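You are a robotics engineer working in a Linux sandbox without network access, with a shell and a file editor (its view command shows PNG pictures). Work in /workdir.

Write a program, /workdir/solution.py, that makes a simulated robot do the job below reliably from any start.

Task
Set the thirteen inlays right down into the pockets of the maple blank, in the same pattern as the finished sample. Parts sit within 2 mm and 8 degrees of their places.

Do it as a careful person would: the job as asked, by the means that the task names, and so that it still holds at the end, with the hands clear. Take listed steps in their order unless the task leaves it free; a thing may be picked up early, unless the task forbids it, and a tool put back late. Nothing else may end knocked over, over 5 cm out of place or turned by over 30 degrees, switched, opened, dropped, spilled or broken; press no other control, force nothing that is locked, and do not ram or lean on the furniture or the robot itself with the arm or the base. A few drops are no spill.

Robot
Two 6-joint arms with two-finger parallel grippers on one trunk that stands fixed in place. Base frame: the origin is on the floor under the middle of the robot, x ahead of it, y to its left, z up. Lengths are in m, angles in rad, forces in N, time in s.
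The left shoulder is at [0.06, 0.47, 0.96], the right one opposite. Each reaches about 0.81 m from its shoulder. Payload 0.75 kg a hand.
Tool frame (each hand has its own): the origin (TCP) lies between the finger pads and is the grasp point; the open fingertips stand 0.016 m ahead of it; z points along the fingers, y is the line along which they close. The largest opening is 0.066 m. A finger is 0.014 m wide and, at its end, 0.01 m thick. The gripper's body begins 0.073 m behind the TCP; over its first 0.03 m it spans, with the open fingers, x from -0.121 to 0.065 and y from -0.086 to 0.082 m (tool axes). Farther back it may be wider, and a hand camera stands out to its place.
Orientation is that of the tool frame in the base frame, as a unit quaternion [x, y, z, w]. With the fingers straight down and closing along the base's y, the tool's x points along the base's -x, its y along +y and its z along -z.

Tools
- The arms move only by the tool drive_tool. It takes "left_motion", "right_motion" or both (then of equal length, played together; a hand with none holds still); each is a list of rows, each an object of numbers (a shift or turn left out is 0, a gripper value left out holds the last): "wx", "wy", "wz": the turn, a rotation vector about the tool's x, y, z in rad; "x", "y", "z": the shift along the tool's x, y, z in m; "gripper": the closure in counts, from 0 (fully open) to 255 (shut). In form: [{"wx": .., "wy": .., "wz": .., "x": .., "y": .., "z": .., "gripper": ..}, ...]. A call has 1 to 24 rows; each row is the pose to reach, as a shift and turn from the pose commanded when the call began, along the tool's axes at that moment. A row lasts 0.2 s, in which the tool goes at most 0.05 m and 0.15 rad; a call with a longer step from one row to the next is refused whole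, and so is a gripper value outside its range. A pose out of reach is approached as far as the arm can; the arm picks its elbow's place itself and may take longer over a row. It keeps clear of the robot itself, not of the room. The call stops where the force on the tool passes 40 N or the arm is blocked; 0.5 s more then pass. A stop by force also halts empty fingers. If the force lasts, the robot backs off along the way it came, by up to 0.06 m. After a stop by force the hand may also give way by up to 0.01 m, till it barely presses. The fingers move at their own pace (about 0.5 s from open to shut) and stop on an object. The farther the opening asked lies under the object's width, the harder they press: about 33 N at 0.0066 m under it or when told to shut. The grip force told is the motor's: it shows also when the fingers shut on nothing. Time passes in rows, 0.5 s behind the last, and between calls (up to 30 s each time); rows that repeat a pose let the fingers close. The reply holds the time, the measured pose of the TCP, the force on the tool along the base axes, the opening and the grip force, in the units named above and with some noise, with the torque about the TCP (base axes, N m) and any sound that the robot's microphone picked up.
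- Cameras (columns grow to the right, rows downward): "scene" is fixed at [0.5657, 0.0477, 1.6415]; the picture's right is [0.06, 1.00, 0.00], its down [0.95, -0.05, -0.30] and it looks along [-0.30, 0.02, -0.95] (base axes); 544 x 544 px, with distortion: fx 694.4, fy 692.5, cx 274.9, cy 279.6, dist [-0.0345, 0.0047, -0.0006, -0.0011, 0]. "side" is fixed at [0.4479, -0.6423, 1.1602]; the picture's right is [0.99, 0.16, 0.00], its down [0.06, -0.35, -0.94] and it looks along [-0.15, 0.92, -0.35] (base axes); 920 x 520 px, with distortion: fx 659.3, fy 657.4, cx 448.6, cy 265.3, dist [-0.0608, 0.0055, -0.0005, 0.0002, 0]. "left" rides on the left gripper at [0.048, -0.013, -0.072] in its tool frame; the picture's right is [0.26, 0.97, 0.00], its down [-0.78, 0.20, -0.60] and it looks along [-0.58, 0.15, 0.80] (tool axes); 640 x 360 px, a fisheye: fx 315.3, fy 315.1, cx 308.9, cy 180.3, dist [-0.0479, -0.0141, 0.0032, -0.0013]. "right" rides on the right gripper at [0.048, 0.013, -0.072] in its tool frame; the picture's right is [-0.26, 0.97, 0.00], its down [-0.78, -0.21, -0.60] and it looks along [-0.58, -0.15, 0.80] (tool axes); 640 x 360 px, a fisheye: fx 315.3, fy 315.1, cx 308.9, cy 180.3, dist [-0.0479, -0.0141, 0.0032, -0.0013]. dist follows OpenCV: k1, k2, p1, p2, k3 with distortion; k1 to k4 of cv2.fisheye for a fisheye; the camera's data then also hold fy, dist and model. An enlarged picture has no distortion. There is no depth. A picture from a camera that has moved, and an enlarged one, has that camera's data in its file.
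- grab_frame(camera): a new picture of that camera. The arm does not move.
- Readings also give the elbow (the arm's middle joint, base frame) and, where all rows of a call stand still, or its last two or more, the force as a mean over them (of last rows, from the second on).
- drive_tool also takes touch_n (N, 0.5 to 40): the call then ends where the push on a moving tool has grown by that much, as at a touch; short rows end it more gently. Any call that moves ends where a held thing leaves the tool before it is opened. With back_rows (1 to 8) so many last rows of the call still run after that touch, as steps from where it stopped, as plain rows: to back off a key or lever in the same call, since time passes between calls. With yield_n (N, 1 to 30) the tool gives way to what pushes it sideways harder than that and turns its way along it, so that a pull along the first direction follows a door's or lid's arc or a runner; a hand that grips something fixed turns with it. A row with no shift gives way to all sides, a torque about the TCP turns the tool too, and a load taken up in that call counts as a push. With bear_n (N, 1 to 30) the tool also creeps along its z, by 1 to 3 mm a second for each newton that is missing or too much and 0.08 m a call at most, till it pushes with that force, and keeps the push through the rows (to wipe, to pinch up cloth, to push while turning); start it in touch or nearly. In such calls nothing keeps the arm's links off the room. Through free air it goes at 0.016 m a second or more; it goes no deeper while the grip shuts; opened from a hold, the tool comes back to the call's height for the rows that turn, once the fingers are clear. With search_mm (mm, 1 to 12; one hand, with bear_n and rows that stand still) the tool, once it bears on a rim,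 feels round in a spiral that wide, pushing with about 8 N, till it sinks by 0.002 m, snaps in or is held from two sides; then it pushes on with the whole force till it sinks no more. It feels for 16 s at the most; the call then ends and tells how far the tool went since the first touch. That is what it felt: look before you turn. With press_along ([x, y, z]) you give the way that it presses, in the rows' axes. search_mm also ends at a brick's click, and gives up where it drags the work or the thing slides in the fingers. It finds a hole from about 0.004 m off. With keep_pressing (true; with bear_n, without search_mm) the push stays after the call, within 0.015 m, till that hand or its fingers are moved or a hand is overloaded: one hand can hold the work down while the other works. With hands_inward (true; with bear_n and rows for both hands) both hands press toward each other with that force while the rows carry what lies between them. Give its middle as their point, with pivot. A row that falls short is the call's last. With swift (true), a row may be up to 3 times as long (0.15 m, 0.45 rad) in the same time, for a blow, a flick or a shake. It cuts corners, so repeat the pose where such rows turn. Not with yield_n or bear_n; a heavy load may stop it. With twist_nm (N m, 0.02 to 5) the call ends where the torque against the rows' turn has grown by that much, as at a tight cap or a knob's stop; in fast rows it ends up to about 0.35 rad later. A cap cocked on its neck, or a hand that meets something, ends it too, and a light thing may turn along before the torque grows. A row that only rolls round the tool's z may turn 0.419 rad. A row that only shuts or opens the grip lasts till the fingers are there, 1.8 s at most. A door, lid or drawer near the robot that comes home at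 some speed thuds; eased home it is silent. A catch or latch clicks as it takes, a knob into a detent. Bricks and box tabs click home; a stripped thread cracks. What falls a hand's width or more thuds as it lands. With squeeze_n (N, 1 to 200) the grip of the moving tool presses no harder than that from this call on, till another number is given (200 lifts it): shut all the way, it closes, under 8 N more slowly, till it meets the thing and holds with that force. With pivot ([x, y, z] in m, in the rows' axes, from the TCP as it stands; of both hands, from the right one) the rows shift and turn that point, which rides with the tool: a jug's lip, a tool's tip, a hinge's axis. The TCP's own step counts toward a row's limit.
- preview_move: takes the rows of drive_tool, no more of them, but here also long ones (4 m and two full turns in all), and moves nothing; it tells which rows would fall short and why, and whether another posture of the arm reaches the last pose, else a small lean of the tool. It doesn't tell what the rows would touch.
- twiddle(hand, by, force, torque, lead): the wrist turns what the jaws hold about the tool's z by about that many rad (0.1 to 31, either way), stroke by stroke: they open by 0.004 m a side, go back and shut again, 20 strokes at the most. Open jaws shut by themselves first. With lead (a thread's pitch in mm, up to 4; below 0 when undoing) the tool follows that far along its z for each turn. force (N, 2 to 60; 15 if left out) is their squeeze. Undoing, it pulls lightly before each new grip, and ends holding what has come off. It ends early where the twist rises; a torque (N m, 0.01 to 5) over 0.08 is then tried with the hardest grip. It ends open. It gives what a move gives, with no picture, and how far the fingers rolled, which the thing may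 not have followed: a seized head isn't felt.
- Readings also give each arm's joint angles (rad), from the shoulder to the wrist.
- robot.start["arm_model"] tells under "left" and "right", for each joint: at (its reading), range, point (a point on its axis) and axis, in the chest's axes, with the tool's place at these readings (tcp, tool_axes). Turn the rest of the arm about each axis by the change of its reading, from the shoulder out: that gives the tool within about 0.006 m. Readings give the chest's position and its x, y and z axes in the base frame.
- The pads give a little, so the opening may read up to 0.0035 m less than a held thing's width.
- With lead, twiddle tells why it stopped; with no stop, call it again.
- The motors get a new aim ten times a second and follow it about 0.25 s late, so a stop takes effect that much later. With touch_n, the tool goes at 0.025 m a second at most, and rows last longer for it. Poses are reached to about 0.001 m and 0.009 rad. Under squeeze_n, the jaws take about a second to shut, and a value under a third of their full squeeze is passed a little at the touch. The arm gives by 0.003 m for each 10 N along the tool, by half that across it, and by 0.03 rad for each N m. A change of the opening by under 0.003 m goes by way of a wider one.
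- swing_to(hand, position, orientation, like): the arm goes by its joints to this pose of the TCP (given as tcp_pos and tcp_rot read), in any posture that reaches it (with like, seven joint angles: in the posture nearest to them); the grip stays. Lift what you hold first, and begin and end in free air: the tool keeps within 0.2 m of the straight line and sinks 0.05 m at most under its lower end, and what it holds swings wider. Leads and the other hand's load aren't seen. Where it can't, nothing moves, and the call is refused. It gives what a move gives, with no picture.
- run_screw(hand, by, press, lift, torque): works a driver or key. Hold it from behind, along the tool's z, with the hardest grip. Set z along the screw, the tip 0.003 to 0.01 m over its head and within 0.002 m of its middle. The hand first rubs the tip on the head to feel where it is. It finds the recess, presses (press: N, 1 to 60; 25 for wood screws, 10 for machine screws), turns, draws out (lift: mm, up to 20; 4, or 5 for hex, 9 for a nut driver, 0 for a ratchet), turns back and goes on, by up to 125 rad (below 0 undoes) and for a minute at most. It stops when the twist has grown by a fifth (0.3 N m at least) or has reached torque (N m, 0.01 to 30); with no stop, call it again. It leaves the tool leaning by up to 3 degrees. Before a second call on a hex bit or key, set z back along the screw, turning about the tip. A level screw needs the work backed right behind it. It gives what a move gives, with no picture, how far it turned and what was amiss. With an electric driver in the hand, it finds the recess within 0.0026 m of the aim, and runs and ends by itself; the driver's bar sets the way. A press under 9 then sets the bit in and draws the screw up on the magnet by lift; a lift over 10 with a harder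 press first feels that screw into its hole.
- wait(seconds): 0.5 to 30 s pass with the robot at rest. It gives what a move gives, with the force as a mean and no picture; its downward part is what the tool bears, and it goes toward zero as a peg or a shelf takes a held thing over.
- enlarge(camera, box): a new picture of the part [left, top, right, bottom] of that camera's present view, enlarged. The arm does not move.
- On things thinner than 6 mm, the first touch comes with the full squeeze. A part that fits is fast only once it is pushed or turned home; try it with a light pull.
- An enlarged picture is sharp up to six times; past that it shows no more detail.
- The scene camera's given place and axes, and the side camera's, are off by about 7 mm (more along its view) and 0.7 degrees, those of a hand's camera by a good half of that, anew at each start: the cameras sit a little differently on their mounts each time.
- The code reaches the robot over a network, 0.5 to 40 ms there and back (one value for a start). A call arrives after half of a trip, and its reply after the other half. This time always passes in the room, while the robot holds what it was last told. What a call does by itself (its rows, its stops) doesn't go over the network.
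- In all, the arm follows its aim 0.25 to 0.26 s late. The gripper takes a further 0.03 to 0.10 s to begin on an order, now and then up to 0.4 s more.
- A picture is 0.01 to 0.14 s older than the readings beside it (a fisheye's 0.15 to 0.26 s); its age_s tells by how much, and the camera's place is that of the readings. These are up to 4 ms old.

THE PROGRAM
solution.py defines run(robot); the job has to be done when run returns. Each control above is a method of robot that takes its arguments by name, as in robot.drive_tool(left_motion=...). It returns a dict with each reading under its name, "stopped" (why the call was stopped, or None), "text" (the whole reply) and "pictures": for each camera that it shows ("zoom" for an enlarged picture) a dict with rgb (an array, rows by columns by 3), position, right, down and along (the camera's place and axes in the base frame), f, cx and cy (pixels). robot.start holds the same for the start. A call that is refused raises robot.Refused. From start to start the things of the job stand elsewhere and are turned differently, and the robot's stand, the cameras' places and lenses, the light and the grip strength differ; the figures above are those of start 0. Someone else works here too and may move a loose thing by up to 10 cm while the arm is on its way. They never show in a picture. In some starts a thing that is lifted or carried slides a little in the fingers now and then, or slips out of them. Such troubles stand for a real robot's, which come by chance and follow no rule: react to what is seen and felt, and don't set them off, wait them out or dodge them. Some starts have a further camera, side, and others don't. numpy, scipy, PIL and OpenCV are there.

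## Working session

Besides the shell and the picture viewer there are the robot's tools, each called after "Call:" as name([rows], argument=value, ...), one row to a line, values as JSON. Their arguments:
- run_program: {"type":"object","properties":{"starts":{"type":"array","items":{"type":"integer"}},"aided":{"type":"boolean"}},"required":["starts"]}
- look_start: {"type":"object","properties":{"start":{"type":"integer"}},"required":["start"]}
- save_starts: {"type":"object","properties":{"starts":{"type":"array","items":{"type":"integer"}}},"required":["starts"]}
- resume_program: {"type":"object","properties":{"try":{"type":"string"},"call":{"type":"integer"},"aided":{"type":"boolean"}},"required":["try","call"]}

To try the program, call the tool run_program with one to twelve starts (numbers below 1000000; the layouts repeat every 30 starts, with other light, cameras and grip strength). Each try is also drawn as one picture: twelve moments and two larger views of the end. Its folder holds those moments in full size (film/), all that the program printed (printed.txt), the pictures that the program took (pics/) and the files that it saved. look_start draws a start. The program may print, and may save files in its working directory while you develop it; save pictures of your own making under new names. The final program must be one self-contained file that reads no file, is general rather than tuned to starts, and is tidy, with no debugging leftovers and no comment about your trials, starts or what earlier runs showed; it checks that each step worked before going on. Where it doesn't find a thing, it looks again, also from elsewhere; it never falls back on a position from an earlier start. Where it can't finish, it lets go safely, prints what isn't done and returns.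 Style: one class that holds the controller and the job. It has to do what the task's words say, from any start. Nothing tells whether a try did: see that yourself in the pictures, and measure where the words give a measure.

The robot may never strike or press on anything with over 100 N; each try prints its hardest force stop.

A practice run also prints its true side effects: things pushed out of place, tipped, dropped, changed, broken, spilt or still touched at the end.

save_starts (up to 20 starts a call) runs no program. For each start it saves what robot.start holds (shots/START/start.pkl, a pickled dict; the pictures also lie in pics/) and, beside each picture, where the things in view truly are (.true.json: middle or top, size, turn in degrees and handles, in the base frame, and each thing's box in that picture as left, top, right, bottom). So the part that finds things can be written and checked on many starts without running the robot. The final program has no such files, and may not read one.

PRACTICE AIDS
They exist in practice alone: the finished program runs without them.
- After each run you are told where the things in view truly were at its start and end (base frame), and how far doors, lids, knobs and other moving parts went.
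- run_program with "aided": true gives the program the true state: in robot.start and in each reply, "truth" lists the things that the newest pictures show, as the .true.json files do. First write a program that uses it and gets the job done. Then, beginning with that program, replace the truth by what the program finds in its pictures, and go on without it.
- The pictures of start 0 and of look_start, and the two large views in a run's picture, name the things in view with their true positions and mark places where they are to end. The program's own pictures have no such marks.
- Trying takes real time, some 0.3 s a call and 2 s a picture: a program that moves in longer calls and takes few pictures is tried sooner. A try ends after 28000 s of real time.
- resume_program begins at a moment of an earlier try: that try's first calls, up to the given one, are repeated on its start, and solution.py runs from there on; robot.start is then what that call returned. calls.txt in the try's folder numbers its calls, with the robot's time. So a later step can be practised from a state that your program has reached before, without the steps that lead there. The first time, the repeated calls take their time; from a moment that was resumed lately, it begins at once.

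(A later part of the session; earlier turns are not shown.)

```bash
cd /workdir && ls && wc -l src/*.py && cat mk.sh && ls runs | tail -8 && cat exp/devhead.py && cat exp/lim.py && cat lg.sh
```

```text
cal1.pkl
dev.py
dry.py
ed.py
exp
kin.py
layouts.pkl
lg.sh
mk.sh
mont.py
pics
runs
shots
solution.py
src
start0
t1.py
t10.py
t11.py
t12.py
t13.py
t2.py
t3.py
t4.py
t5.py
t6.py
t7.py
t8.py
t9.py
v.py
  195 src/a_geom.py
   26 src/b_things.py
  365 src/c_vision.py
  101 src/d_arm.py
  119 src/e_plan.py
  830 src/m_job.py
 1636 total
#!/bin/bash
cd /workdir; (for f in src/*.py; do cat $f; echo; echo; done; [ -n "$1" ] && cat exp/devhead.py "$@") > solution.py
013_start119
013_start95
013_start98
014_start1
014_start17
015_start1
015_start12
015_start17
# ======================================================================= development hooks
import pickle, time, functools, traceback, os
np.set_printoptions(precision=4,suppress=True,linewidth=200)
def show(six): return '[%s |%s]'%(' '.join('%.1f'%x for x in six[:3]*1000),' '.join('%.1f'%x for x in six[3:]/DEG))
def mm(v): return '(%s)'%' '.join('%.1f'%x for x in np.asarray(v)*1000)
CALLS=open('calls.pkl','wb'); LOG=open('log.txt','w'); G=Record(n=0,clock=0,calls=0,job=None,pic=None,reply=None)
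def say(*a): print('%4d %5.0f'%(G.calls,G.clock),*a,file=LOG,flush=True)
def overlay(p,f,good=(0,255,0)):
    if not hasattr(p,'im') or not hasattr(f,'edges'): return
    for q,h in zip(project(p,carry(f.at,f.edges.points)),f.hits):
        if np.abs(q).max()<5000: cv2.circle(p.im,tuple(np.round(q*16).astype(int)),12,good if h>0.4 else (255,0,255),-1,cv2.LINE_AA,4)
    cv2.imwrite('v%03d.jpg'%p.n,p.im)
def keep(p,**more):
    G.n+=1; p.n=G.n; G.pic=p; j=G.job
    pickle.dump(dict(rgb=cv2.imencode('.png',p.rgb)[1],f=p.f,centre=p.centre,at=p.at,blank=j.blank,board=j.board,bench=j.bench,sample=j.sample,done=set(j.done),call=G.calls,**more),open('k%03d.pkl'%p.n,'wb'))
    p.im=np.clip(255*(p.rgb[:,:,::-1]/255.)**0.7,0,255).astype(np.uint8); cv2.imwrite('v%03d.jpg'%p.n,p.im)
def tilt_of(T): return np.degrees(np.arccos(min(1,abs(T[2,2]))))
def told(x): return '%s %s %s t%.0f y%.0f s%.2f'%(x.colour,x.shape,mm(x.pose[:3,3]),tilt_of(x.pose),np.degrees(np.arctan2(x.pose[1,0],x.pose[0,0])),x.support)
class Spy:
    def __init__(s,robot): s.r=robot; s.start=robot.start; s.Refused=robot.Refused
    def __getattr__(s,name):
        def call(**k):
            r=getattr(s.r,name)(**k); G.calls+=1; G.clock=r.get('clock',G.clock); G.reply=r
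            for side,arm in G.job.arms.items() if G.job else ():
                if side+'_joint angles' in r and (side+'_motion' in k or k.get('camera')==side or k.get('hand')==side):
                    import sys; fr=sys._getframe(1); names=[]
                    while fr and len(names)<4:
                        if fr.f_code.co_name not in ('new','send','follow','<genexpr>'): names.append(fr.f_code.co_name)
                        fr=fr.f_back
                    q=np.array(r[side+'_joint angles'])[[0,1,3,4,5,6]]*JOINT_SIGNS[side]
                    pickle.dump(dict(n=G.calls,t=G.clock,name=name,who=names,side=side,q=q,F=r[side+'_ft_force'],T=r[side+'_ft_torque'],o=r[side+'_opening'],rows=k.get(side+'_motion'),cmd0=arm.command,hand=moved(hand_at(side,q+G.job.state[arm.zeros]),G.job.state[arm.flex]),stopped=r.get('stopped')),CALLS); CALLS.flush()
            if r.get('stopped') or 'search_mm' in k:
                say('  !',name,r.get('stopped'),[l for l in r['text'].split('\n') if not l.startswith(('left','right','chest','clock','stopped'))])
            elif name=='drive_tool':
                x=[l for l in r['text'].split('\n') if l.strip() and not l.startswith(('left','right','chest','clock','stopped'))]
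                if x: say('  ~',x)
            return r
        return call
def after(owner,name):
    def deco(hook):
        old=owner[name] if isinstance(owner,dict) else getattr(owner,name)
        def new(*a,**k):
            out=old(*a,**k); hook(out,*a,**k); return out
        owner.__setitem__(name,new) if isinstance(owner,dict) else setattr(owner,name,new)
    return deco
J=InlaySetter
@after(J,'look')
def _(p,s,arm,target,width): keep(p,arm={k:v for k,v in vars(arm).items() if k!='lens'})
@after(J,'overview')
def _(p,s): keep(p,arm={}); say('overview pic',p.n)
@after(globals(),'fit_pose')
def _(f,p,*a,**k): G.fit=f
@after(globals(),'refit_inlay')
def _(f,p,inlay,guess,*a,**k): f.guess=guess; G.refits=getattr(G,'refits',[])[-20:]+[f]
@after(J,'find_own_fingertips')
def _(ok,s,arm): overlay(G.pic,G.fit); say('fingertips',arm.side,ok,'%.2f'%G.fit.support,show(gap(CAMERA_MOUNTS[arm.side],arm.mount)))
@after(J,'learn')
def _(o,s,arm,spot,surprise,information): G.surprise=surprise
@after(J,'fit_blank')
def _(ok,s,arm,p,pocket,*a,**k): overlay(p,G.fit,(255,255,0)); say('   blank pic',p.n,pocket,ok,'s%.2f n%d'%(G.fit.support,G.fit.count),show(G.surprise) if ok else '')
@after(J,'calibrate')
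def _(o,s,arm): say('calibrated',arm.side,s.state[arm.zeros]/DEG,'blank',s.state[24:])
@after(J,'read_sample')
def _(o,s,p): say('sample',p.n,''.join((c or '?')[0] for c in s.colours),None if s.sample is None else twist(s.sample)[[0,1,5]])
@after(J,'note_inlays')
def _(found,s,p,*a):
    for f in found: overlay(p,f); say('   found pic',p.n,told(f))
@after(J,'plan')
def _(p,s,inlay,pocket):
    say('plan',pocket,told(inlay),'cost %.1f'%p.cost,*((p.arm.side,'w%.0f'%(p.width*1e3),'slant %.0f>%.0f'%(slant(p.hand)/DEG,slant(p.end@p.grasp)/DEG),'roll %.0f'%np.degrees(np.arcsin(p.hand[2,1])),'seat' if p.goal.pocket is not None else 'rest %s t%.0f'%(mm(p.end[:3,3]),tilt_of(p.end))) if np.isfinite(p.cost) else ()))
_track=J.track
def track(s,arm,inlay,reach):
    try: _track(s,arm,inlay,reach)
    finally: f=G.refits[-1]; overlay(G.pic,f); say('   track pic',G.pic.n,'s%.2f c%.2f n%d'%(f.support,f.coloured,f.count),show(gap(f.guess,f.pose)),'z %.1f'%(f.pose[2,3]*1e3))
J.track=track
@after(J,'set_fingers')
def _(o,s,arm,opening,**k): say('   fingers %.1f -> %.1f'%(opening*1e3,arm.opening*1e3),'hand',mm(s.hand(arm)[:3,3]))
_held=J.refit_held
def refit_held(s,arm,p):
    before=arm.held.at; G.refits=[]; ok=_held(s,arm,p); H=s.hand(arm)@arm.held.at
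    f=min(G.refits,key=lambda f:np.abs(f.pose-H).max()); overlay(p,f)
    say('   held pic',p.n,ok,'s%.2f c%.2f n%d'%(f.support,f.coloured,f.count),'first' if f is G.refits[0] else 'SLID(%.2f)'%G.refits[0].support,show(gap(before,arm.held.at)),'o%.1f'%(arm.opening*1e3)); return ok
J.refit_held=refit_held
@after(J,'sight_pocket')
def _(off,s,arm,pocket,reach,clear=True): say('  off',mm(off),'tilt %.1f'%tilt_of(s.hand(arm)@arm.held.at),'q',arm.joints.round(2))
@after(J,'sits')
def _(ok,s,p,pocket): f=G.refits[-1]; overlay(p,f); say('  SITS' if ok else '  NOT SITTING',pocket,'pic',p.n,'s%.2f c%.2f n%d'%(f.support,f.coloured,f.count),show(gap(f.guess,f.pose)))
def note(s,trouble): say('MISHAP',trouble); print('M%d'%G.calls,trouble)
J.note=note
def run(robot):
    G.job=J(Spy(robot)); t0=time.process_time()
    try: G.job.run()
    except Exception: say(traceback.format_exc()); raise
    say('END cpu %.0f'%(time.process_time()-t0))
_open=J.open_pockets
J.open_pockets=lambda s: _open(s) if len(s.done)+s.failures.sum()<7 else []
#!/bin/bash
# lg.sh RUN START FROM TO : compact log between calls
awk -v a=${3:-0} -v b=${4:-99999} '$1+0>=a && $1+0<=b' /workdir/runs/$(printf %03d $1)_start$2/log.txt | sed -e 's/ drive_tool stopped in row . (.* hand): it sank.*measured one/ SANK/' -e "s/'the [a-z]* tool went since the first touch: //" -e 's/ q \[.*//' -e 's/  */ /g' | cut -c1-200
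```

```bash
cd /workdir && cat src/a_geom.py src/b_things.py src/d_arm.py
```

```text
"""Sets thirteen inlays into the pockets of the maple blank, in the pattern of the sample.

Lengths are in metres and angles in radians; a pose is a 4 x 4 matrix. The hand frame is the tool
frame moved forward to the fingertips. The blank's frame lies in the middle of its top face, with y
along the row of pockets. An inlay's frame lies in its middle, with the axes it has when it is set.
"""
import itertools
from types import SimpleNamespace as Record

import cv2
import numpy as np
from scipy import ndimage
from scipy.spatial.transform import Rotation

cv2.setNumThreads(1)

MM = 0.001
DEG = np.pi / 180
UP = np.array([0.0, 0.0, 1.0])


# ---------------------------------------------------------------- poses

def unit(v):
    v = np.asarray(v, float)
    return v / np.maximum(np.linalg.norm(v, axis=-1, keepdims=True), 1e-12)


def pose(rotation=np.eye(3), place=(0, 0, 0)):
    out = np.eye(4)
    out[:3, :3], out[:3, 3] = rotation, place
    return out


def shift(*place):
    return pose(place=np.hstack(place))


def turn(vector):
    return pose(cv2.Rodrigues(np.asarray(vector, float))[0])


def about(axis, angle):
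    return turn(np.eye(3)['xyz'.index(axis)] * angle)


def inverse(a):
    return pose(a[:3, :3].T, -a[:3, :3].T @ a[:3, 3])


def carry(a, points):
    return np.asarray(points) @ a[:3, :3].T + a[:3, 3]


def twist(a):
    """The shift and the rotation vector of a pose, as six numbers."""
    return np.r_[a[:3, 3], Rotation.from_matrix(a[:3, :3]).as_rotvec()]


def untwist(six):
    return shift(six[:3]) @ turn(six[3:])


def gap(a, b):
    """Shift and turn, along the base axes, that take pose a to pose b."""
    return np.r_[b[:3, 3] - a[:3, 3], Rotation.from_matrix(b[:3, :3] @ a[:3, :3].T).as_rotvec()]


def moved(a, six):
    """Pose a, shifted and turned about its own origin along the base axes."""
    return pose(turn(six[3:])[:3, :3] @ a[:3, :3], a[:3, 3] + six[:3])


def scatter(shift_sd, turn_sd):
    """The variance of a pose that is known this well."""
    return np.diag(np.r_[np.ones(3) * shift_sd, np.ones(3) * turn_sd] ** 2)


def spread(shift_sd, turn_sd):
    """The information on a pose that is known this well."""
    return np.linalg.inv(scatter(shift_sd, turn_sd))


# ---------------------------------------------------------------- solids

def ring(radius, count=36):
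    angles = np.arange(count) * 2 * np.pi / count
    return radius * np.c_[np.cos(angles), np.sin(angles)]


def side_normals(outline):
    along = unit(np.roll(outline, -1, 0) - outline)
    return np.c_[along[:, 1], -along[:, 0]]


def grown(outline, by):
    """A convex, counter-clockwise outline with each side moved outward."""
    after = side_normals(outline)
    before = np.roll(after, 1, 0)
    return outline + by * (before + after) / (1 + (before * after).sum(1))[:, None]


def beads(a, b, step):
    count = max(1, int(np.linalg.norm(b - a) / step))
    return a + (b - a) * ((np.arange(count) + 0.5) / count)[:, None]


def frustum(low, high, radius=0.0, step=0.7 * MM):
    """A convex solid between two matching polygons, its edges rounded, with points along its edges."""
    count, corners = len(low), np.vstack([low, high])
    after = np.roll(np.arange(count), -1)
    anchors = np.vstack([low, low[:1], high[:1]])
    normals = unit(np.vstack([np.cross(low[after] - low, high - low),
                              np.cross(low[1] - low[0], low[2] - low[1]),
                              np.cross(high[1] - high[0], high[2] - high[1])]))
    normals *= np.sign(((anchors - corners.mean(0)) * normals).sum(1))[:, None]
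    rows = []
    for i, k in enumerate(after):
        for a, b, faces in ((low[i], low[k], (i, count)), (high[i], high[k], (i, count + 1)),
                            (low[k], high[k], (i, k))):
            rows += [np.r_[point, unit(b - a), normals[faces[0]], normals[faces[1]]] for point in beads(a, b, step)]
    points, tangents, first, second = np.split(np.array(rows), 4, axis=1)
    return Record(corners=corners, normals=normals, levels=(anchors * normals).sum(1) + radius, radius=radius,
                  points=points, tangents=tangents, first=first, second=second)


def prism(outline, bottom, top, radius=0.0, step=0.7 * MM):
    core = grown(outline, -radius)
    ones = np.ones(len(core))
    return frustum(np.c_[core, ones * (bottom + radius)], np.c_[core, ones * (top - radius)], radius, step)


def rectangle(half_x, half_y):
    return np.array([[half_x, -half_y], [half_x, half_y], [-half_x, half_y], [-half_x, -half_y]])


def clearance(solid, at, points):
    """How far each point lies outside the solid (below zero: inside)."""
    return (carry(inverse(at), points) @ solid.normals.T - solid.levels).max(-1)


def hidden(points, eye, bodies, margin=0.0):
    """Which points one of the bodies, pairs of a solid and its pose, hides from the eye."""
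    out = np.zeros(len(points), bool)
    for solid, at in bodies:
        back = inverse(at)
        start = carry(back, eye) @ solid.normals.T - solid.levels - margin
        rate = carry(back, points) @ solid.normals.T - solid.levels - margin - start
        crossing = -start / np.where(np.abs(rate) < 1e-12, 1e-12, rate)
        enters = np.where(rate < 0, crossing, 0).max(1)
        leaves = np.where(rate >= 0, crossing, 1).min(1)
        out |= np.maximum(enters, 0) < np.minimum(leaves, 1)
    return out


def visible_edges(solid, eye, creases=True):
    """The edges that an eye, given in the solid's frame, sees: its outline and, less sharply, its creases."""
    view = unit(eye - solid.points)
    first, second = (solid.first * view).sum(1), (solid.second * view).sum(1)
    rim = first * second < 0
    sharp = (solid.first * solid.second).sum(1) < 0.9
    keep = rim | (creases & sharp & (first > 0.1) & (second > 0.1))
    middle = unit(solid.first + solid.second)
    across = unit(np.cross(solid.tangents, view))
    across *= np.sign((across * middle).sum(1))[:, None]
    outward = np.where(rim[:, None], across, middle)
    return Record(points=(solid.points + outward * solid.radius)[keep], tangents=solid.tangents[keep],
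                  outward=across[keep], brighter=np.zeros(keep.sum()), rim=rim[keep],
                  blur=np.where(rim, 0.05 * MM, 0.3 * MM)[keep])


def some(edges, keep):
    return Record(**{name: value[keep] for name, value in vars(edges).items()})


def placed(edges, at):
    turned = {name: getattr(edges, name) @ at[:3, :3].T for name in ('tangents', 'outward')}
    return Record(**{**vars(edges), **turned, 'points': carry(at, edges.points)})


def joined(parts):
    return Record(**{name: np.concatenate([getattr(part, name) for part in parts]) for name in vars(parts[0])})


def flat_edges(outline, brighter, blur, step=0.7 * MM):
    """The edges of an outline in the plane z = 0; brighter is 1 where the outside is the brighter side."""
    rows = [np.r_[point, 0, unit(b - a), 0, normal, 0]
            for a, b, normal in zip(outline, np.roll(outline, -1, 0), side_normals(outline))
            for point in beads(a, b, step)]
    points, tangents, outward = np.split(np.array(rows), 3, axis=1)
    ones = np.ones(len(points))
    return Record(points=points, tangents=tangents, outward=outward, brighter=ones * brighter, rim=ones > 0,
                  blur=ones * blur)


# ---------------------------------------------------------------- the things of the job

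TABLE, BOARD_HEIGHT, BLANK_HEIGHT, SAMPLE_HEIGHT = 0.740, 0.747, 0.788, 0.808
THICKNESS = 13 * MM
OUTLINES = {
    'dot': ring(6 * MM),
    'bar': rectangle(11 * MM, 4 * MM),
    'diamond': np.array([[9, 0], [0, 14], [-9, 0], [0, -14]]) * MM,
    'lozenge': np.array([[11, -7], [11, 7], [0, 16], [-11, 7], [-11, -7], [0, -16]]) * MM,
    'arrow': np.array([[7, -13], [7, 3], [0, 13], [-7, 3], [-7, -13]]) * MM,
}
SOLIDS = {shape: prism(outline, -THICKNESS / 2, THICKNESS / 2, 0.4 * MM) if shape == 'dot' else
          prism(grown(outline, -0.1 * MM), -THICKNESS / 2, THICKNESS / 2, 0.85 * MM) for shape, outline in OUTLINES.items()}
HALF_ROW = [('dot', 29), ('bar', 46), ('diamond', 71), ('bar', 96), ('dot', 113), ('arrow', 139)]
POCKETS = ([(shape, shift(0, -y * MM, 0) @ about('z', np.pi)) for shape, y in HALF_ROW[::-1]]
           + [('lozenge', pose())] + [(shape, shift(0, y * MM, 0)) for shape, y in HALF_ROW])
POCKET_PLAY = 0.3 * MM
POCKET_DEPTH = 5 * MM
BLANK_TOP = rectangle(19 * MM, 165 * MM)
POCKET_EDGES = [placed(flat_edges(grown(OUTLINES[shape], POCKET_PLAY), 1, 0.03 * MM), at) for shape, at in POCKETS]
BLANK_EDGES = flat_edges(BLANK_TOP, 0, 0.1 * MM, 2 * MM)
BLANK_EDGES.rim[:] = False
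SEATS = [at @ shift(0, 0, THICKNESS / 2 - POCKET_DEPTH) for _, at in POCKETS]
BOARD_OUTLINE = rectangle(41 * MM, 180 * MM)


# ---------------------------------------------------------------- the arms

SIDES = ('left', 'right')
SHOULDERS = {'left': np.array([0.06, 0.47, 0.96]), 'right': np.array([0.06, -0.47, 0.96])}
JOINT_SIGNS = {'left': np.array([-1, 1, 1, -1, 1, -1]), 'right': np.ones(6)}
UPPER_ARM, FOREARM, HAND = np.array([0.06, 0, 0.3]), 0.3, np.array([0.0038, 0, 0.216])
TCP = shift(-0.0038, 0, -0.016)
LINKS = [('z', np.zeros(3)), ('y', UPPER_ARM), ('y', UP * FOREARM), ('z', np.zeros(3)), ('y', np.zeros(3)),
         ('z', HAND)]
SAG = np.array([0, 22, -8, 0, 15, 0]) / 1000            # where the joints rest, relative to their command
STICTION = np.array([4.2, 12, 7, 2.2, 2.5, 5.2]) / 1000  # how far they trail it while they move
WIDEST = 66 * MM


def chain(side, joints):
    """The hand's pose, and the shift and turn of the hand for a radian of each joint."""
    at, axes, points = shift(SHOULDERS[side]), [], []
    for (axis, link), angle in zip(LINKS, joints):
        axes.append(at[:3, 'xyz'.index(axis)])
        points.append(at[:3, 3])
        at = at @ about(axis, angle) @ shift(link)
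    return at, np.c_[np.cross(axes, at[:3, 3] - np.array(points)), axes].T


def hand_at(side, joints):
    return chain(side, joints)[0]


def joints_for(side, hands):
    """The joint angles, elbow up, for hand poses; an elbow angle near 0.2 means that the pose is out of reach."""
    wrist = hands[..., :3, 3] - hands[..., :3, :3] @ HAND - SHOULDERS[side]
    upper, kink = np.linalg.norm(UPPER_ARM), np.arctan2(UPPER_ARM[0], UPPER_ARM[2])
    bend = np.arccos(np.clip(((wrist ** 2).sum(-1) - upper ** 2 - FOREARM ** 2) / (2 * upper * FOREARM), -1, 1))
    waist = np.arctan2(wrist[..., 1], wrist[..., 0])
    shoulder = (np.arctan2(np.hypot(wrist[..., 0], wrist[..., 1]), wrist[..., 2]) - kink
                - np.arctan2(FOREARM * np.sin(bend), upper + FOREARM * np.cos(bend)))
    elbow = bend + kink
    forearm = Rotation.from_euler('ZY', np.stack([waist, shoulder + elbow], -1)).as_matrix()
    rest = np.swapaxes(forearm, -1, -2) @ hands[..., :3, :3]
    return np.stack([waist, shoulder, elbow, np.arctan2(rest[..., 1, 2], rest[..., 0, 2]),
                     np.arccos(np.clip(rest[..., 2, 2], -1, 1)), np.arctan2(rest[..., 2, 1], -rest[..., 2, 0])], -1)


def strain(joints):
    """How near postures come to the joints' limits or to a straight elbow or wrist; infinite if too near."""
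    hard = np.array([[-1.9, -1.2, 0.48, -2.8, 0.3, -2.85], [1.9, 1.12, 2.8, 2.8, 2.05, 2.85]])
    soft = np.array([[-1.6, -0.9, 0.92, -2.2, 0.55, -2.3], [1.6, 1.0, 2.5, 2.2, 1.8, 2.3]])
    shares = np.maximum((joints[..., None, :] - soft) / (hard - soft), 0).max(-2)
    return np.where(shares.max(-1) < 1, 1.2 * (shares ** 2).sum(-1), np.inf)


def joints_to(side, joints, place):
    """The posture with the same wrist angles that brings the fingertips nearest to a place, above all in height."""
    joints = np.array(joints)
    for _ in range(8):
        at, rates = chain(side, joints)
        miss = place - at[:3, 3]
        step = np.linalg.solve(rates[:3, :3].T @ rates[:3, :3] + 1e-3 * np.eye(3), rates[:3, :3].T @ miss)
        joints[:3] += np.clip(step, -0.3, 0.3)
        joints[2] = max(joints[2], 0.45)
        if np.abs(miss).max() < 0.3 * MM:
            break
    at, rates = chain(side, joints)
    joints[1] += (place[2] - at[2, 3]) / rates[2, 1]
    return joints


def between(a, b, share):
    return moved(a, gap(a, b) * share)


def leaning(place, heading, lean):
    """A hand pose whose fingers point down and lean toward the heading, with the camera on the side behind."""
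    return shift(place) @ about('z', heading) @ about('y', np.pi - lean)


def wedge(sign):
    low, high = rectangle(5 * MM, 0.83 * MM) + [0, 0.83 * MM], rectangle(23 * MM, 12 * MM) + [0, 16.6 * MM]
    return frustum(np.c_[low * [1, sign], np.zeros(4)], np.c_[high * [1, sign], np.full(4, -54 * MM)], step=3 * MM)


FINGERS = {sign: wedge(sign) for sign in (-1, 1)}
FINGER_RIM = np.array([[10.8, 15.0, -30], [5, 1.65, 0], [5, 0, 0], [-5, 0, 0], [-20.2, 3.9, -45]]) * MM
CAMERA_MOUNTS = {'left': untwist([0.0446, -0.0127, -0.088, -0.5438, -0.4184, 1.2642]),
                 'right': untwist([0.0446, 0.0127, -0.088, -0.4483, -0.5823, 1.7592])}


def fingers(hand, opening):
    return [(solid, hand @ shift(0, sign * opening / 2, 0)) for sign, solid in FINGERS.items()]


def finger_edges(opening):
    """The outline of the open fingertips, as the hand's camera sees it."""
    rows = []
    for sign in (-1, 1):
        rim = (FINGER_RIM + [0, opening / 2, 0]) * [1, sign, 1]
        for a, b, outward in zip(rim, rim[1:], ([1, 0, 0], [1, 0, 0], [0, -sign, 0], [0, -sign, 0])):
            rows += [np.r_[point, unit(b - a), outward] for point in beads(a, b, 0.4 * MM)]
    points, tangents, outward = np.split(np.array(rows), 3, axis=1)
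    ones = np.ones(len(points))
    return Record(points=points, tangents=tangents, outward=outward, brighter=ones, rim=ones > 0, blur=ones * 0.05 * MM)
```

```bash
cd /workdir && cat src/c_vision.py
```

```text
# ---------------------------------------------------------------- pictures

def developed(rgb, f, centre, at):
    """A pinhole picture with its colours in Lab and their gradients."""
    lab = cv2.GaussianBlur(cv2.cvtColor(rgb.astype(np.float32) / 255, cv2.COLOR_RGB2Lab), (0, 0), 0.8)
    return Record(rgb=rgb, lab=lab, f=f, centre=centre, at=at, bodies=[], free=rgb.any(-1),
                  slope_x=cv2.Sobel(lab, -1, 1, 0, scale=0.125), slope_y=cv2.Sobel(lab, -1, 0, 1, scale=0.125))


def camera_pose(shot):
    return pose(Rotation.from_matrix(np.c_[shot['right'], shot['down'], shot['along']]).as_matrix(), shot['position'])


def as_picture(shot):
    return developed(shot['rgb'], shot['f'], np.array([shot['cx'], shot['cy']]) - 0.5, camera_pose(shot))


def stitched(shots):
    """One picture from several enlargements of the same view."""
    f = min(shot['f'] for shot in shots)
    corners = np.array([(np.array([(0, 0), shot['rgb'].shape[1::-1]]) - [shot['cx'], shot['cy']]) * f / shot['f']
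                        for shot in shots])
    origin = corners[:, 0].min(0)
    size = np.ceil(corners[:, 1].max(0) - origin).astype(int)
    rgb = np.zeros((size[1], size[0], 3), np.uint8)
    for shot, corner in zip(shots, corners[:, 0]):
        scale = f / shot['f']
        warp = np.c_[np.eye(2) * scale, corner - origin + (scale - 1) / 2]
        cv2.warpAffine(shot['rgb'], warp, size.tolist(), rgb, borderMode=cv2.BORDER_TRANSPARENT)
    return developed(rgb, f, -origin - 0.5, camera_pose(shots[0]))


def coarser(picture, f):
    scale = min(1.0, f / picture.f)
    rgb = cv2.resize(picture.rgb, None, fx=scale, fy=scale, interpolation=cv2.INTER_AREA)
    return developed(rgb, picture.f * scale, (picture.centre + 0.5) * scale - 0.5, picture.at)


def project(picture, seen):
    """Pixels of points that are given in the camera's frame."""
    return picture.f * seen[..., :2] / np.maximum(seen[..., 2:], 1e-4) + picture.centre


def pixels(picture, points):
    return project(picture, carry(inverse(picture.at), points))


def on_plane(picture, pixel, height):
    ray = np.concatenate([(pixel - picture.centre) / picture.f, np.ones_like(pixel[..., :1])], -1)
    ray = ray @ picture.at[:3, :3].T
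    return picture.at[:3, 3] + ray * (height - picture.at[2, 3]) / ray[..., 2:]


def inside(picture, pixel, border=3):
    return ((pixel > border) & (pixel < np.array(picture.rgb.shape[1::-1]) - 1 - border)).all(-1)


def sample(image, pixel):
    grid = np.clip(pixel, -1e4, 1e4).astype(np.float32).reshape(len(pixel), -1, 2)
    values = cv2.remap(image, grid, None, cv2.INTER_LINEAR, borderMode=cv2.BORDER_REPLICATE)
    return values.reshape(pixel.shape[:-1] + image.shape[2:])


def pixel_steps(picture, seen, directions):
    return picture.f * (directions[:, :2] - seen[:, :2] * directions[:, 2:] / seen[:, 2:]) / seen[:, 2:]


def edge_normals(picture, edges):
    """Unit normals in the picture, pointing outward, of edges given in the camera's frame."""
    along = unit(pixel_steps(picture, edges.points, edges.tangents))
    normals = np.c_[along[:, 1], -along[:, 0]]
    outward = (normals * pixel_steps(picture, edges.points, edges.outward)).sum(1)
    return normals * np.where(outward < 0, -1, 1)[:, None]


def edge_strength(picture, pixel, normals, brighter):
    """How clearly, from 0 to 1, and how steeply the colour changes along the normals at these pixels."""
    dx, dy = sample(picture.slope_x, pixel), sample(picture.slope_y, pixel)
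    nx, ny = normals[:, None, :1], normals[:, None, 1:]
    across, along = dx * nx + dy * ny, dx * ny - dy * nx
    steep = np.linalg.norm(across, axis=-1) * (across[..., 0] * brighter[:, None] >= 0)
    net = np.maximum(steep - np.linalg.norm(along, axis=-1), 0) ** 2
    return net / (net + 1.0), steep


def fit_pose(picture, guess, edges_for, prior, reaches, centre=None):
    """Fits a model's edges to a picture, starting from its guessed pose in the camera's frame.

    edges_for(pose) gives the visible edges in the model's frame. prior is the information on the pose round
    centre (or the guess), in the model's frame. Each of reaches is one round's search width. The result holds the
    pose, the information that the picture gave, and the share of the edge points that lie on an edge.
    """
    centre = guess if centre is None else centre
    fit = Record(at=guess, information=np.zeros((6, 6)), support=0.0, count=0, evidence=0.0)
    for reach in reaches:
        edges = edges_for(fit.at)
        edges = some(edges, inside(picture, project(picture, carry(fit.at, edges.points))))
        if len(edges.points) < 8:
            return Record(at=guess, information=np.zeros((6, 6)), support=0.0, count=0, evidence=0.0)
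        seen = placed(edges, fit.at)
        start, normals = project(picture, seen.points), edge_normals(picture, seen)
        scale = picture.f / seen.points[:, 2]
        width = int(np.clip(reach * np.median(scale), 4, 70))
        offsets = np.arange(-width - 1, width + 2.0)
        places = start[:, None] + offsets[:, None] * normals[:, None]
        clear, steep = edge_strength(picture, places, normals, edges.brighter)
        before, here, after = steep[:, :-2], steep[:, 1:-1], steep[:, 2:]
        peaks = clear[:, 1:-1] * ((here > before) & (here >= after))
        best = np.argsort(-peaks * here, axis=1)[:, :5]
        found = offsets[1:-1] + np.clip(0.5 * (after - before) / np.maximum(2 * here - before - after, 1e-6), -1, 1)
        found, peaks = np.take_along_axis(found, best, 1), np.take_along_axis(peaks, best, 1)
        noise = np.hypot(0.6, edges.blur * scale)
        lengths = np.linalg.norm(np.cross(seen.tangents, unit(seen.points)), axis=1)
        for slack in width * np.array([0.5, 0.35, 0.25, 0.17, 0.12, 0.08, 0.05]):
            points = carry(fit.at, edges.points)
            misses = found - ((project(picture, points) - start) * normals).sum(1)[:, None]
            sd = np.hypot(noise, slack)
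            shares = peaks * np.exp(-0.5 * (misses / (1.5 * sd[:, None])) ** 2)
            total = shares.sum(1)
            miss = (shares * misses).sum(1) / (total + 1e-12)
            weight = lengths * total / (total + 0.25) / sd ** 2 / 4
            pull = np.c_[normals, -(normals * points[:, :2]).sum(1) / points[:, 2]] * picture.f / points[:, 2:]
            pull = pull @ fit.at[:3, :3]
            rows = np.c_[pull, np.cross(edges.points, pull)]
            fit.information = rows.T @ (rows * weight[:, None])
            away = twist(inverse(centre) @ fit.at)
            fit.at = fit.at @ untwist(np.linalg.solve(fit.information + prior, rows.T @ (weight * miss) - prior @ away))
        fit.edges, fit.hits = edges, (peaks * np.exp(-0.5 * (misses / (2 * noise[:, None])) ** 2)).max(1)
        fit.misses = miss / scale
        fit.count = lengths[edges.rim].sum()
        fit.support = (fit.hits * lengths)[edges.rim].sum() / max(fit.count, 1)
        fit.evidence = ((fit.hits - np.where(edges.rim, 0.45, 0.3)) * lengths).sum()
    return fit


def slide(picture, guesses, edges_for, reach, grain=0.4 * MM):
    """The best of the guessed poses, in the camera's frame, each moved by up to reach across the view."""
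    depth = max(guesses[0][2, 3], 0.05)
    coarse = coarser(picture, depth / grain)
    steps = np.arange(-np.ceil(reach * coarse.f / depth), reach * coarse.f / depth + 1)
    offsets = np.stack(np.meshgrid(steps, steps), -1).reshape(-1, 2)
    best_score, best = 0.0, guesses[0]
    for guess in guesses:
        edges = placed(edges_for(guess), guess)
        edges = some(edges, inside(coarse, project(coarse, edges.points), 0))
        edges = some(edges, slice(None, None, 1 + len(edges.points) // 120))
        if len(edges.points) < 8:
            continue
        clear, _ = edge_strength(coarse, project(coarse, edges.points)[:, None] + offsets,
                                 edge_normals(coarse, edges), edges.brighter)
        scores = clear.mean(0) * (1 - 0.1 * (offsets ** 2).sum(1) / steps[0] ** 2)
        if scores.max() > best_score:
            best_score, best = scores.max(), shift(offsets[scores.argmax()] * depth / coarse.f, 0) @ guess
    return best


def plan_view(picture, image, frame, half, step):
    """The image as it would look straight down on the plane z = 0 of frame; rows run along x, columns along y."""
    x, y = (np.arange(-h, h + step / 2, step) for h in half)
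    seen = inverse(picture.at) @ frame
    lens = np.array([[picture.f, 0, picture.centre[0]], [0, picture.f, picture.centre[1]], [0, 0, 1]])
    warp = lens @ seen[:3, [0, 1, 3]] @ np.array([[0, step, x[0]], [step, 0, y[0]], [0, 0, 1]])
    return cv2.warpPerspective(image, warp, (len(y), len(x)), flags=cv2.INTER_LINEAR | cv2.WARP_INVERSE_MAP)


def blank_template(step):
    """Bright wood with dark pockets, as weights that sum to nothing."""
    fine = 0.25 * MM
    half = np.ceil(BLANK_TOP.max(0) / step) * step - 2 * step
    size = np.round((2 * half + step) / step).astype(int)
    image = np.ones(size * int(round(step / fine)), np.float32)
    for shape, at in POCKETS:
        outline = OUTLINES[shape] @ at[:2, :2].T + at[:2, 3]
        cv2.fillPoly(image, [np.round((outline + half + step / 2) / fine)[:, ::-1].astype(np.int32)], 0)
    image = cv2.resize(image, size[::-1].tolist(), interpolation=cv2.INTER_AREA)
    return image - image.mean()


def contrast(picture, size):
    """How much brighter each pixel is than its surroundings, clipped."""
    light = picture.lab[..., 0]
    out = np.clip((cv2.GaussianBlur(light, (0, 0), size / 8) - cv2.GaussianBlur(light, (0, 0), size)) / 12, -1, 1)
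    return out * picture.free


def match_row(picture, image, frame, search, turns, step=2 * MM, template=blank_template(2 * MM)):
    """The best match for the row of pockets in the plane of frame, within search of it and for these turns."""
    half = (np.array(template.shape) - 1) / 2 * step + np.round(np.array(search) / step) * step
    image, matches = image.astype(np.float32), []
    for turned in (frame @ about('z', angle) for angle in turns):
        scores = cv2.matchTemplate(plan_view(picture, image, turned, half, step), template, cv2.TM_CCORR)
        best = np.array(np.unravel_index(scores.argmax(), scores.shape)) - (np.array(scores.shape) - 1) / 2
        matches.append((scores.max() / np.abs(template).sum(), turned @ shift(best * step, 0)))
    return max(matches, key=lambda match: match[0])


def block(picture, bodies):
    """Notes bodies, pairs of a solid and its pose, that stand in the way of the view."""
    mask = picture.free.astype(np.uint8)
    for solid, at in bodies:
        hull = cv2.convexHull(np.clip(pixels(picture, carry(at, solid.corners)), -1e4, 1e4).astype(np.int32))
        cv2.fillConvexPoly(mask, hull, 0)
        cv2.polylines(mask, [hull], True, 0, 1 + int(picture.f * 0.015))
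    picture.bodies, picture.free = picture.bodies + bodies, mask > 0


# ---------------------------------------------------------------- telling inlays in a picture

COLOURS = ('red', 'black', 'teal', 'purple')


def paint(picture, colour, dark=0.72):
    """From 0 to 1, how much each pixel has the colour; black is grey and darker than that share of white."""
    red, green, blue = cv2.split(np.log(cv2.GaussianBlur(picture.rgb.astype(np.float32), (0, 0), 1.0) + 10))
    warm, cool = red - green, blue - green
    if colour == 'red':
        margin = np.minimum(np.minimum(warm - 0.25, cool + 0.36 * warm), 0.08 + 0.1 * warm - cool)
    elif colour == 'teal':
        margin = np.minimum(-0.18 - warm, 0.25 - np.abs(cool))
    elif colour == 'purple':
        margin = np.minimum(warm - 0.08, cool - 0.25 * warm - 0.02)
    else:
        white = np.percentile(green[::8, ::8], 97)
        margin = np.minimum(0.17 - np.hypot(warm - 0.01, cool + 0.02), 0.5 * (white + np.log(dark) - green))
    return np.clip(0.5 + margin / 0.08, 0, 1).astype(np.float32)


def blobs(mask, grain):
    """The outlines of the patches in a mask that are at least grain pixels thick and touch no border."""
    disc = cv2.getStructuringElement(cv2.MORPH_ELLIPSE, (int(grain) | 1,) * 2)
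    mask = cv2.morphologyEx(mask.astype(np.uint8), cv2.MORPH_CLOSE, np.ones((1 | int(grain / 3),) * 2, np.uint8))
    outlines, tree = cv2.findContours(cv2.morphologyEx(mask, cv2.MORPH_OPEN, disc), cv2.RETR_CCOMP,
                                      cv2.CHAIN_APPROX_SIMPLE)
    return [outline[:, 0].astype(np.float32) for outline, links in zip(outlines, tree[0] if outlines else ())
            if links[3] < 0 and outline.min() > 0 and (outline.max(0) < np.array(mask.shape[::-1]) - 1).all()]


def upper_corners(solid, turns):
    """Which corners belong to a face that looks upward; only those faces show their own colour."""
    on_face = solid.corners @ solid.normals.T > solid.levels - solid.radius - 1e-6
    upward = turns[..., 2, :] @ solid.normals.T
    return (upward >= np.minimum(0.55, upward.max(-1, keepdims=True))) @ on_face.T


def attitudes(shape):
    """The turns in which an inlay may lie: on one of its faces, or leaning on something."""
    solid, is_round = SOLIDS[shape], shape == 'dot'
    faces = [-UP] + [np.r_[normal, 0] for normal in side_normals(OUTLINES[shape])[:1 if is_round else None]]
    leans = [[np.sin(tilt) * np.cos(way), np.sin(tilt) * np.sin(way), -np.cos(tilt)]
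             for tilt in np.arange(15, 80, 12) * DEG
             for way in np.linspace(0, 2 * np.pi, 1 if is_round else int(24 * np.sin(tilt)), endpoint=False)]
    downs = np.array(faces + leans)
    tips = Rotation.from_rotvec(unit(np.cross(downs, -UP)) * np.arccos(-downs[:, 2:])).as_matrix()
    spins = Rotation.from_rotvec(np.arange(36)[:, None] * UP * np.pi / 18).as_matrix()
    turns = (spins @ tips[:, None]).reshape(-1, 3, 3)
    return Record(turns=turns, resting=np.repeat(np.arange(len(downs)) < len(faces), len(spins)),
                  corners=np.einsum('kij,cj->cki', turns, solid.corners), upper=upper_corners(solid, turns).T)


ATTITUDES = {shape: attitudes(shape) for shape in OUTLINES}
AROUND = unit([way for way in itertools.product((-1, 0, 1), repeat=3) if any(way)])


def guesses_for(picture, outline, place, shape):
    """Poses near place in which the inlay, or its upper faces, would have about this outline in the picture."""
    seen, ways, lying = carry(inverse(picture.at), place), ring(1, 20), ATTITUDES[shape]
    directions = ways @ pixel_steps(picture, np.tile(seen, (3, 1)), picture.at[:3, :3]).T
    lengths = np.linalg.norm(directions, axis=1)
    reaches = (((outline - project(picture, seen)) @ ways.T).max(0) + 0.5) / lengths - 0.4 * MM
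    directions /= lengths[:, None]
    extents, guesses = lying.corners @ directions.T, []
    for extent in (extents.max(0), np.where(lying.upper[..., None], extents, -1).max(0)):
        shifts = (reaches - extent) @ np.linalg.pinv(directions, 1e-3).T
        misses = reaches - extent - shifts @ directions.T
        costs = np.sqrt(misses.var(1) + 0.4 * misses.mean(1) ** 2)
        for resting in (True, False):
            among, kept = np.flatnonzero(lying.resting == resting), []
            for k in among[np.argsort(costs[among])[:60]]:
                form = (lying.corners[:, k] @ AROUND.T).max(0)
                if len(kept) < 3 and all(np.abs(form - other).max() > 2 * MM for other in kept):
                    kept.append(form)
                    guesses.append(Record(shape=shape, at=pose(lying.turns[k], place + shifts[k]), resting=resting,
                                          cost=costs[k] + 0.15 * MM * (not resting)))
    return guesses


def in_frame(matrix, rotation):
    """The information or variance of a pose, turned from the outer axes into the axes of that pose."""
    both = np.kron(np.eye(2), rotation)
    return both.T @ matrix @ both


def fit_inlay(picture, shape, guess, prior, tint, reach=0.0, bottom=-np.inf):
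    """Fits an inlay whose pose in the base frame is known to within reach, by its edges above the height bottom."""
    solid, camera, bodies = SOLIDS[shape], picture.at, picture.bodies

    def edges_for(at):
        edges = visible_edges(solid, inverse(at)[:3, 3])
        points = carry(camera @ at, edges.points)
        return some(edges, ~hidden(points, camera[:3, 3], bodies) & (points[:, 2] > bottom))

    centre = inverse(camera) @ guess
    start = slide(picture, [centre], edges_for, reach) if reach else centre
    fit = fit_pose(picture, start, edges_for, prior, [2 * MM, 1 * MM, 0.5 * MM], centre)
    fit.pose, fit.coloured, fit.merit = camera @ fit.at, 0.0, -np.inf
    if fit.count:
        upper = carry(fit.pose, solid.corners[upper_corners(solid, fit.pose[:3, :3])])
        upper = np.vstack([upper.mean(0) + share * (upper - upper.mean(0)) for share in (0.25, 0.5, 0.75)])
        upper = upper[~hidden(upper, camera[:3, 3], bodies)]
        beside = carry(fit.pose, (fit.edges.points + 1.2 * MM * fit.edges.outward)[fit.edges.rim])
        fit.coloured = sample(tint, pixels(picture, upper)).mean() if len(upper) else 0.5
        fit.merit = fit.evidence + fit.count * 0.5 * (fit.coloured - 1 - sample(tint, pixels(picture, beside)).mean())
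    return fit


def along_view(picture, at):
    """The variance of a fitted pose along the line of sight, where only its apparent size tells."""
    ray = np.r_[unit(carry(inverse(at), picture.at[:3, 3])), 0, 0, 0]
    return np.outer(ray, ray) * (2.5 * MM) ** 2


def refit_inlay(picture, inlay, guess, variance, reach, bottom=-np.inf):
    """Fits an inlay again and weighs the fit against the guess; the variances are in the inlay's frame."""
    prior = np.linalg.inv(variance + 4 * along_view(picture, guess))
    fit = fit_inlay(picture, inlay.shape, guess, prior, paint(picture, inlay.colour, 0.85), reach, bottom)
    noise = (np.linalg.inv(fit.information + spread(0.05, 0.5)) + along_view(picture, fit.pose)
             + scatter(0.15 * MM, 1 * DEG))
    gain = variance @ np.linalg.inv(variance + noise)
    fit.pose, fit.variance = guess @ untwist(gain @ twist(inverse(guess) @ fit.pose)), variance - gain @ variance
    return fit


def find_inlays(picture, kinds, ground):
    """The inlays of these kinds, pairs of colour and shape, that a picture shows.

    ground(pixel) tells where the middle of an inlay seen at that pixel would be, or None for places to pass over,
    and whether it is even there, with nothing to lean on.
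    """
    middle = on_plane(picture, np.array(picture.rgb.shape[1::-1]) / 2, TABLE)
    scale, found = picture.f / carry(inverse(picture.at), middle)[2], []
    for colour in sorted({colour for colour, _ in kinds}):
        for dark in (0.33, 0.5, 0.72, 0.85) if colour == 'black' else (0,):
            tint = paint(picture, colour, dark)
            for outline in blobs((tint > 0.5) & picture.free, 3 * MM * scale):
                place, even = ground((outline.min(0) + outline.max(0)) / 2)
                if place is None:
                    continue
                size = np.sqrt(cv2.contourArea(outline)) * carry(inverse(picture.at), place)[2] / picture.f
                guesses = [guess for kind, shape in kinds if kind == colour and 6.5 * MM < size < 40 * MM
                           for guess in guesses_for(picture, outline, place, shape)]
                guesses.sort(key=lambda guess: guess.cost + 0.5 * MM * (even and not guess.resting))
                for guess in guesses[:12]:
                    if guess.cost < min(2 * guesses[0].cost + 0.6 * MM, 2 * MM):
                        tilt = 0.3 * DEG if guess.resting else 10 * DEG
                        prior = spread([20 * MM, 20 * MM, 3 * MM], [tilt, tilt, 10 * DEG])
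                        fit = fit_inlay(picture, guess.shape, guess.at, in_frame(prior, guess.at[:3, :3]), tint)
                        fit.merit += (0.3 if even else 0.06) * fit.count * guess.resting
                        if fit.support > 0.5 and fit.coloured > 0.5:
                            found.append(Record(**vars(fit), colour=colour, shape=guess.shape, resting=guess.resting))
    best = []
    for inlay in sorted(found, key=lambda inlay: -inlay.merit):
        spot = pixels(picture, inlay.pose[:3, 3])
        if all(np.linalg.norm(spot - pixels(picture, other.pose[:3, 3])) > 10 * MM * scale for other in best):
            best.append(inlay)
    return best
```

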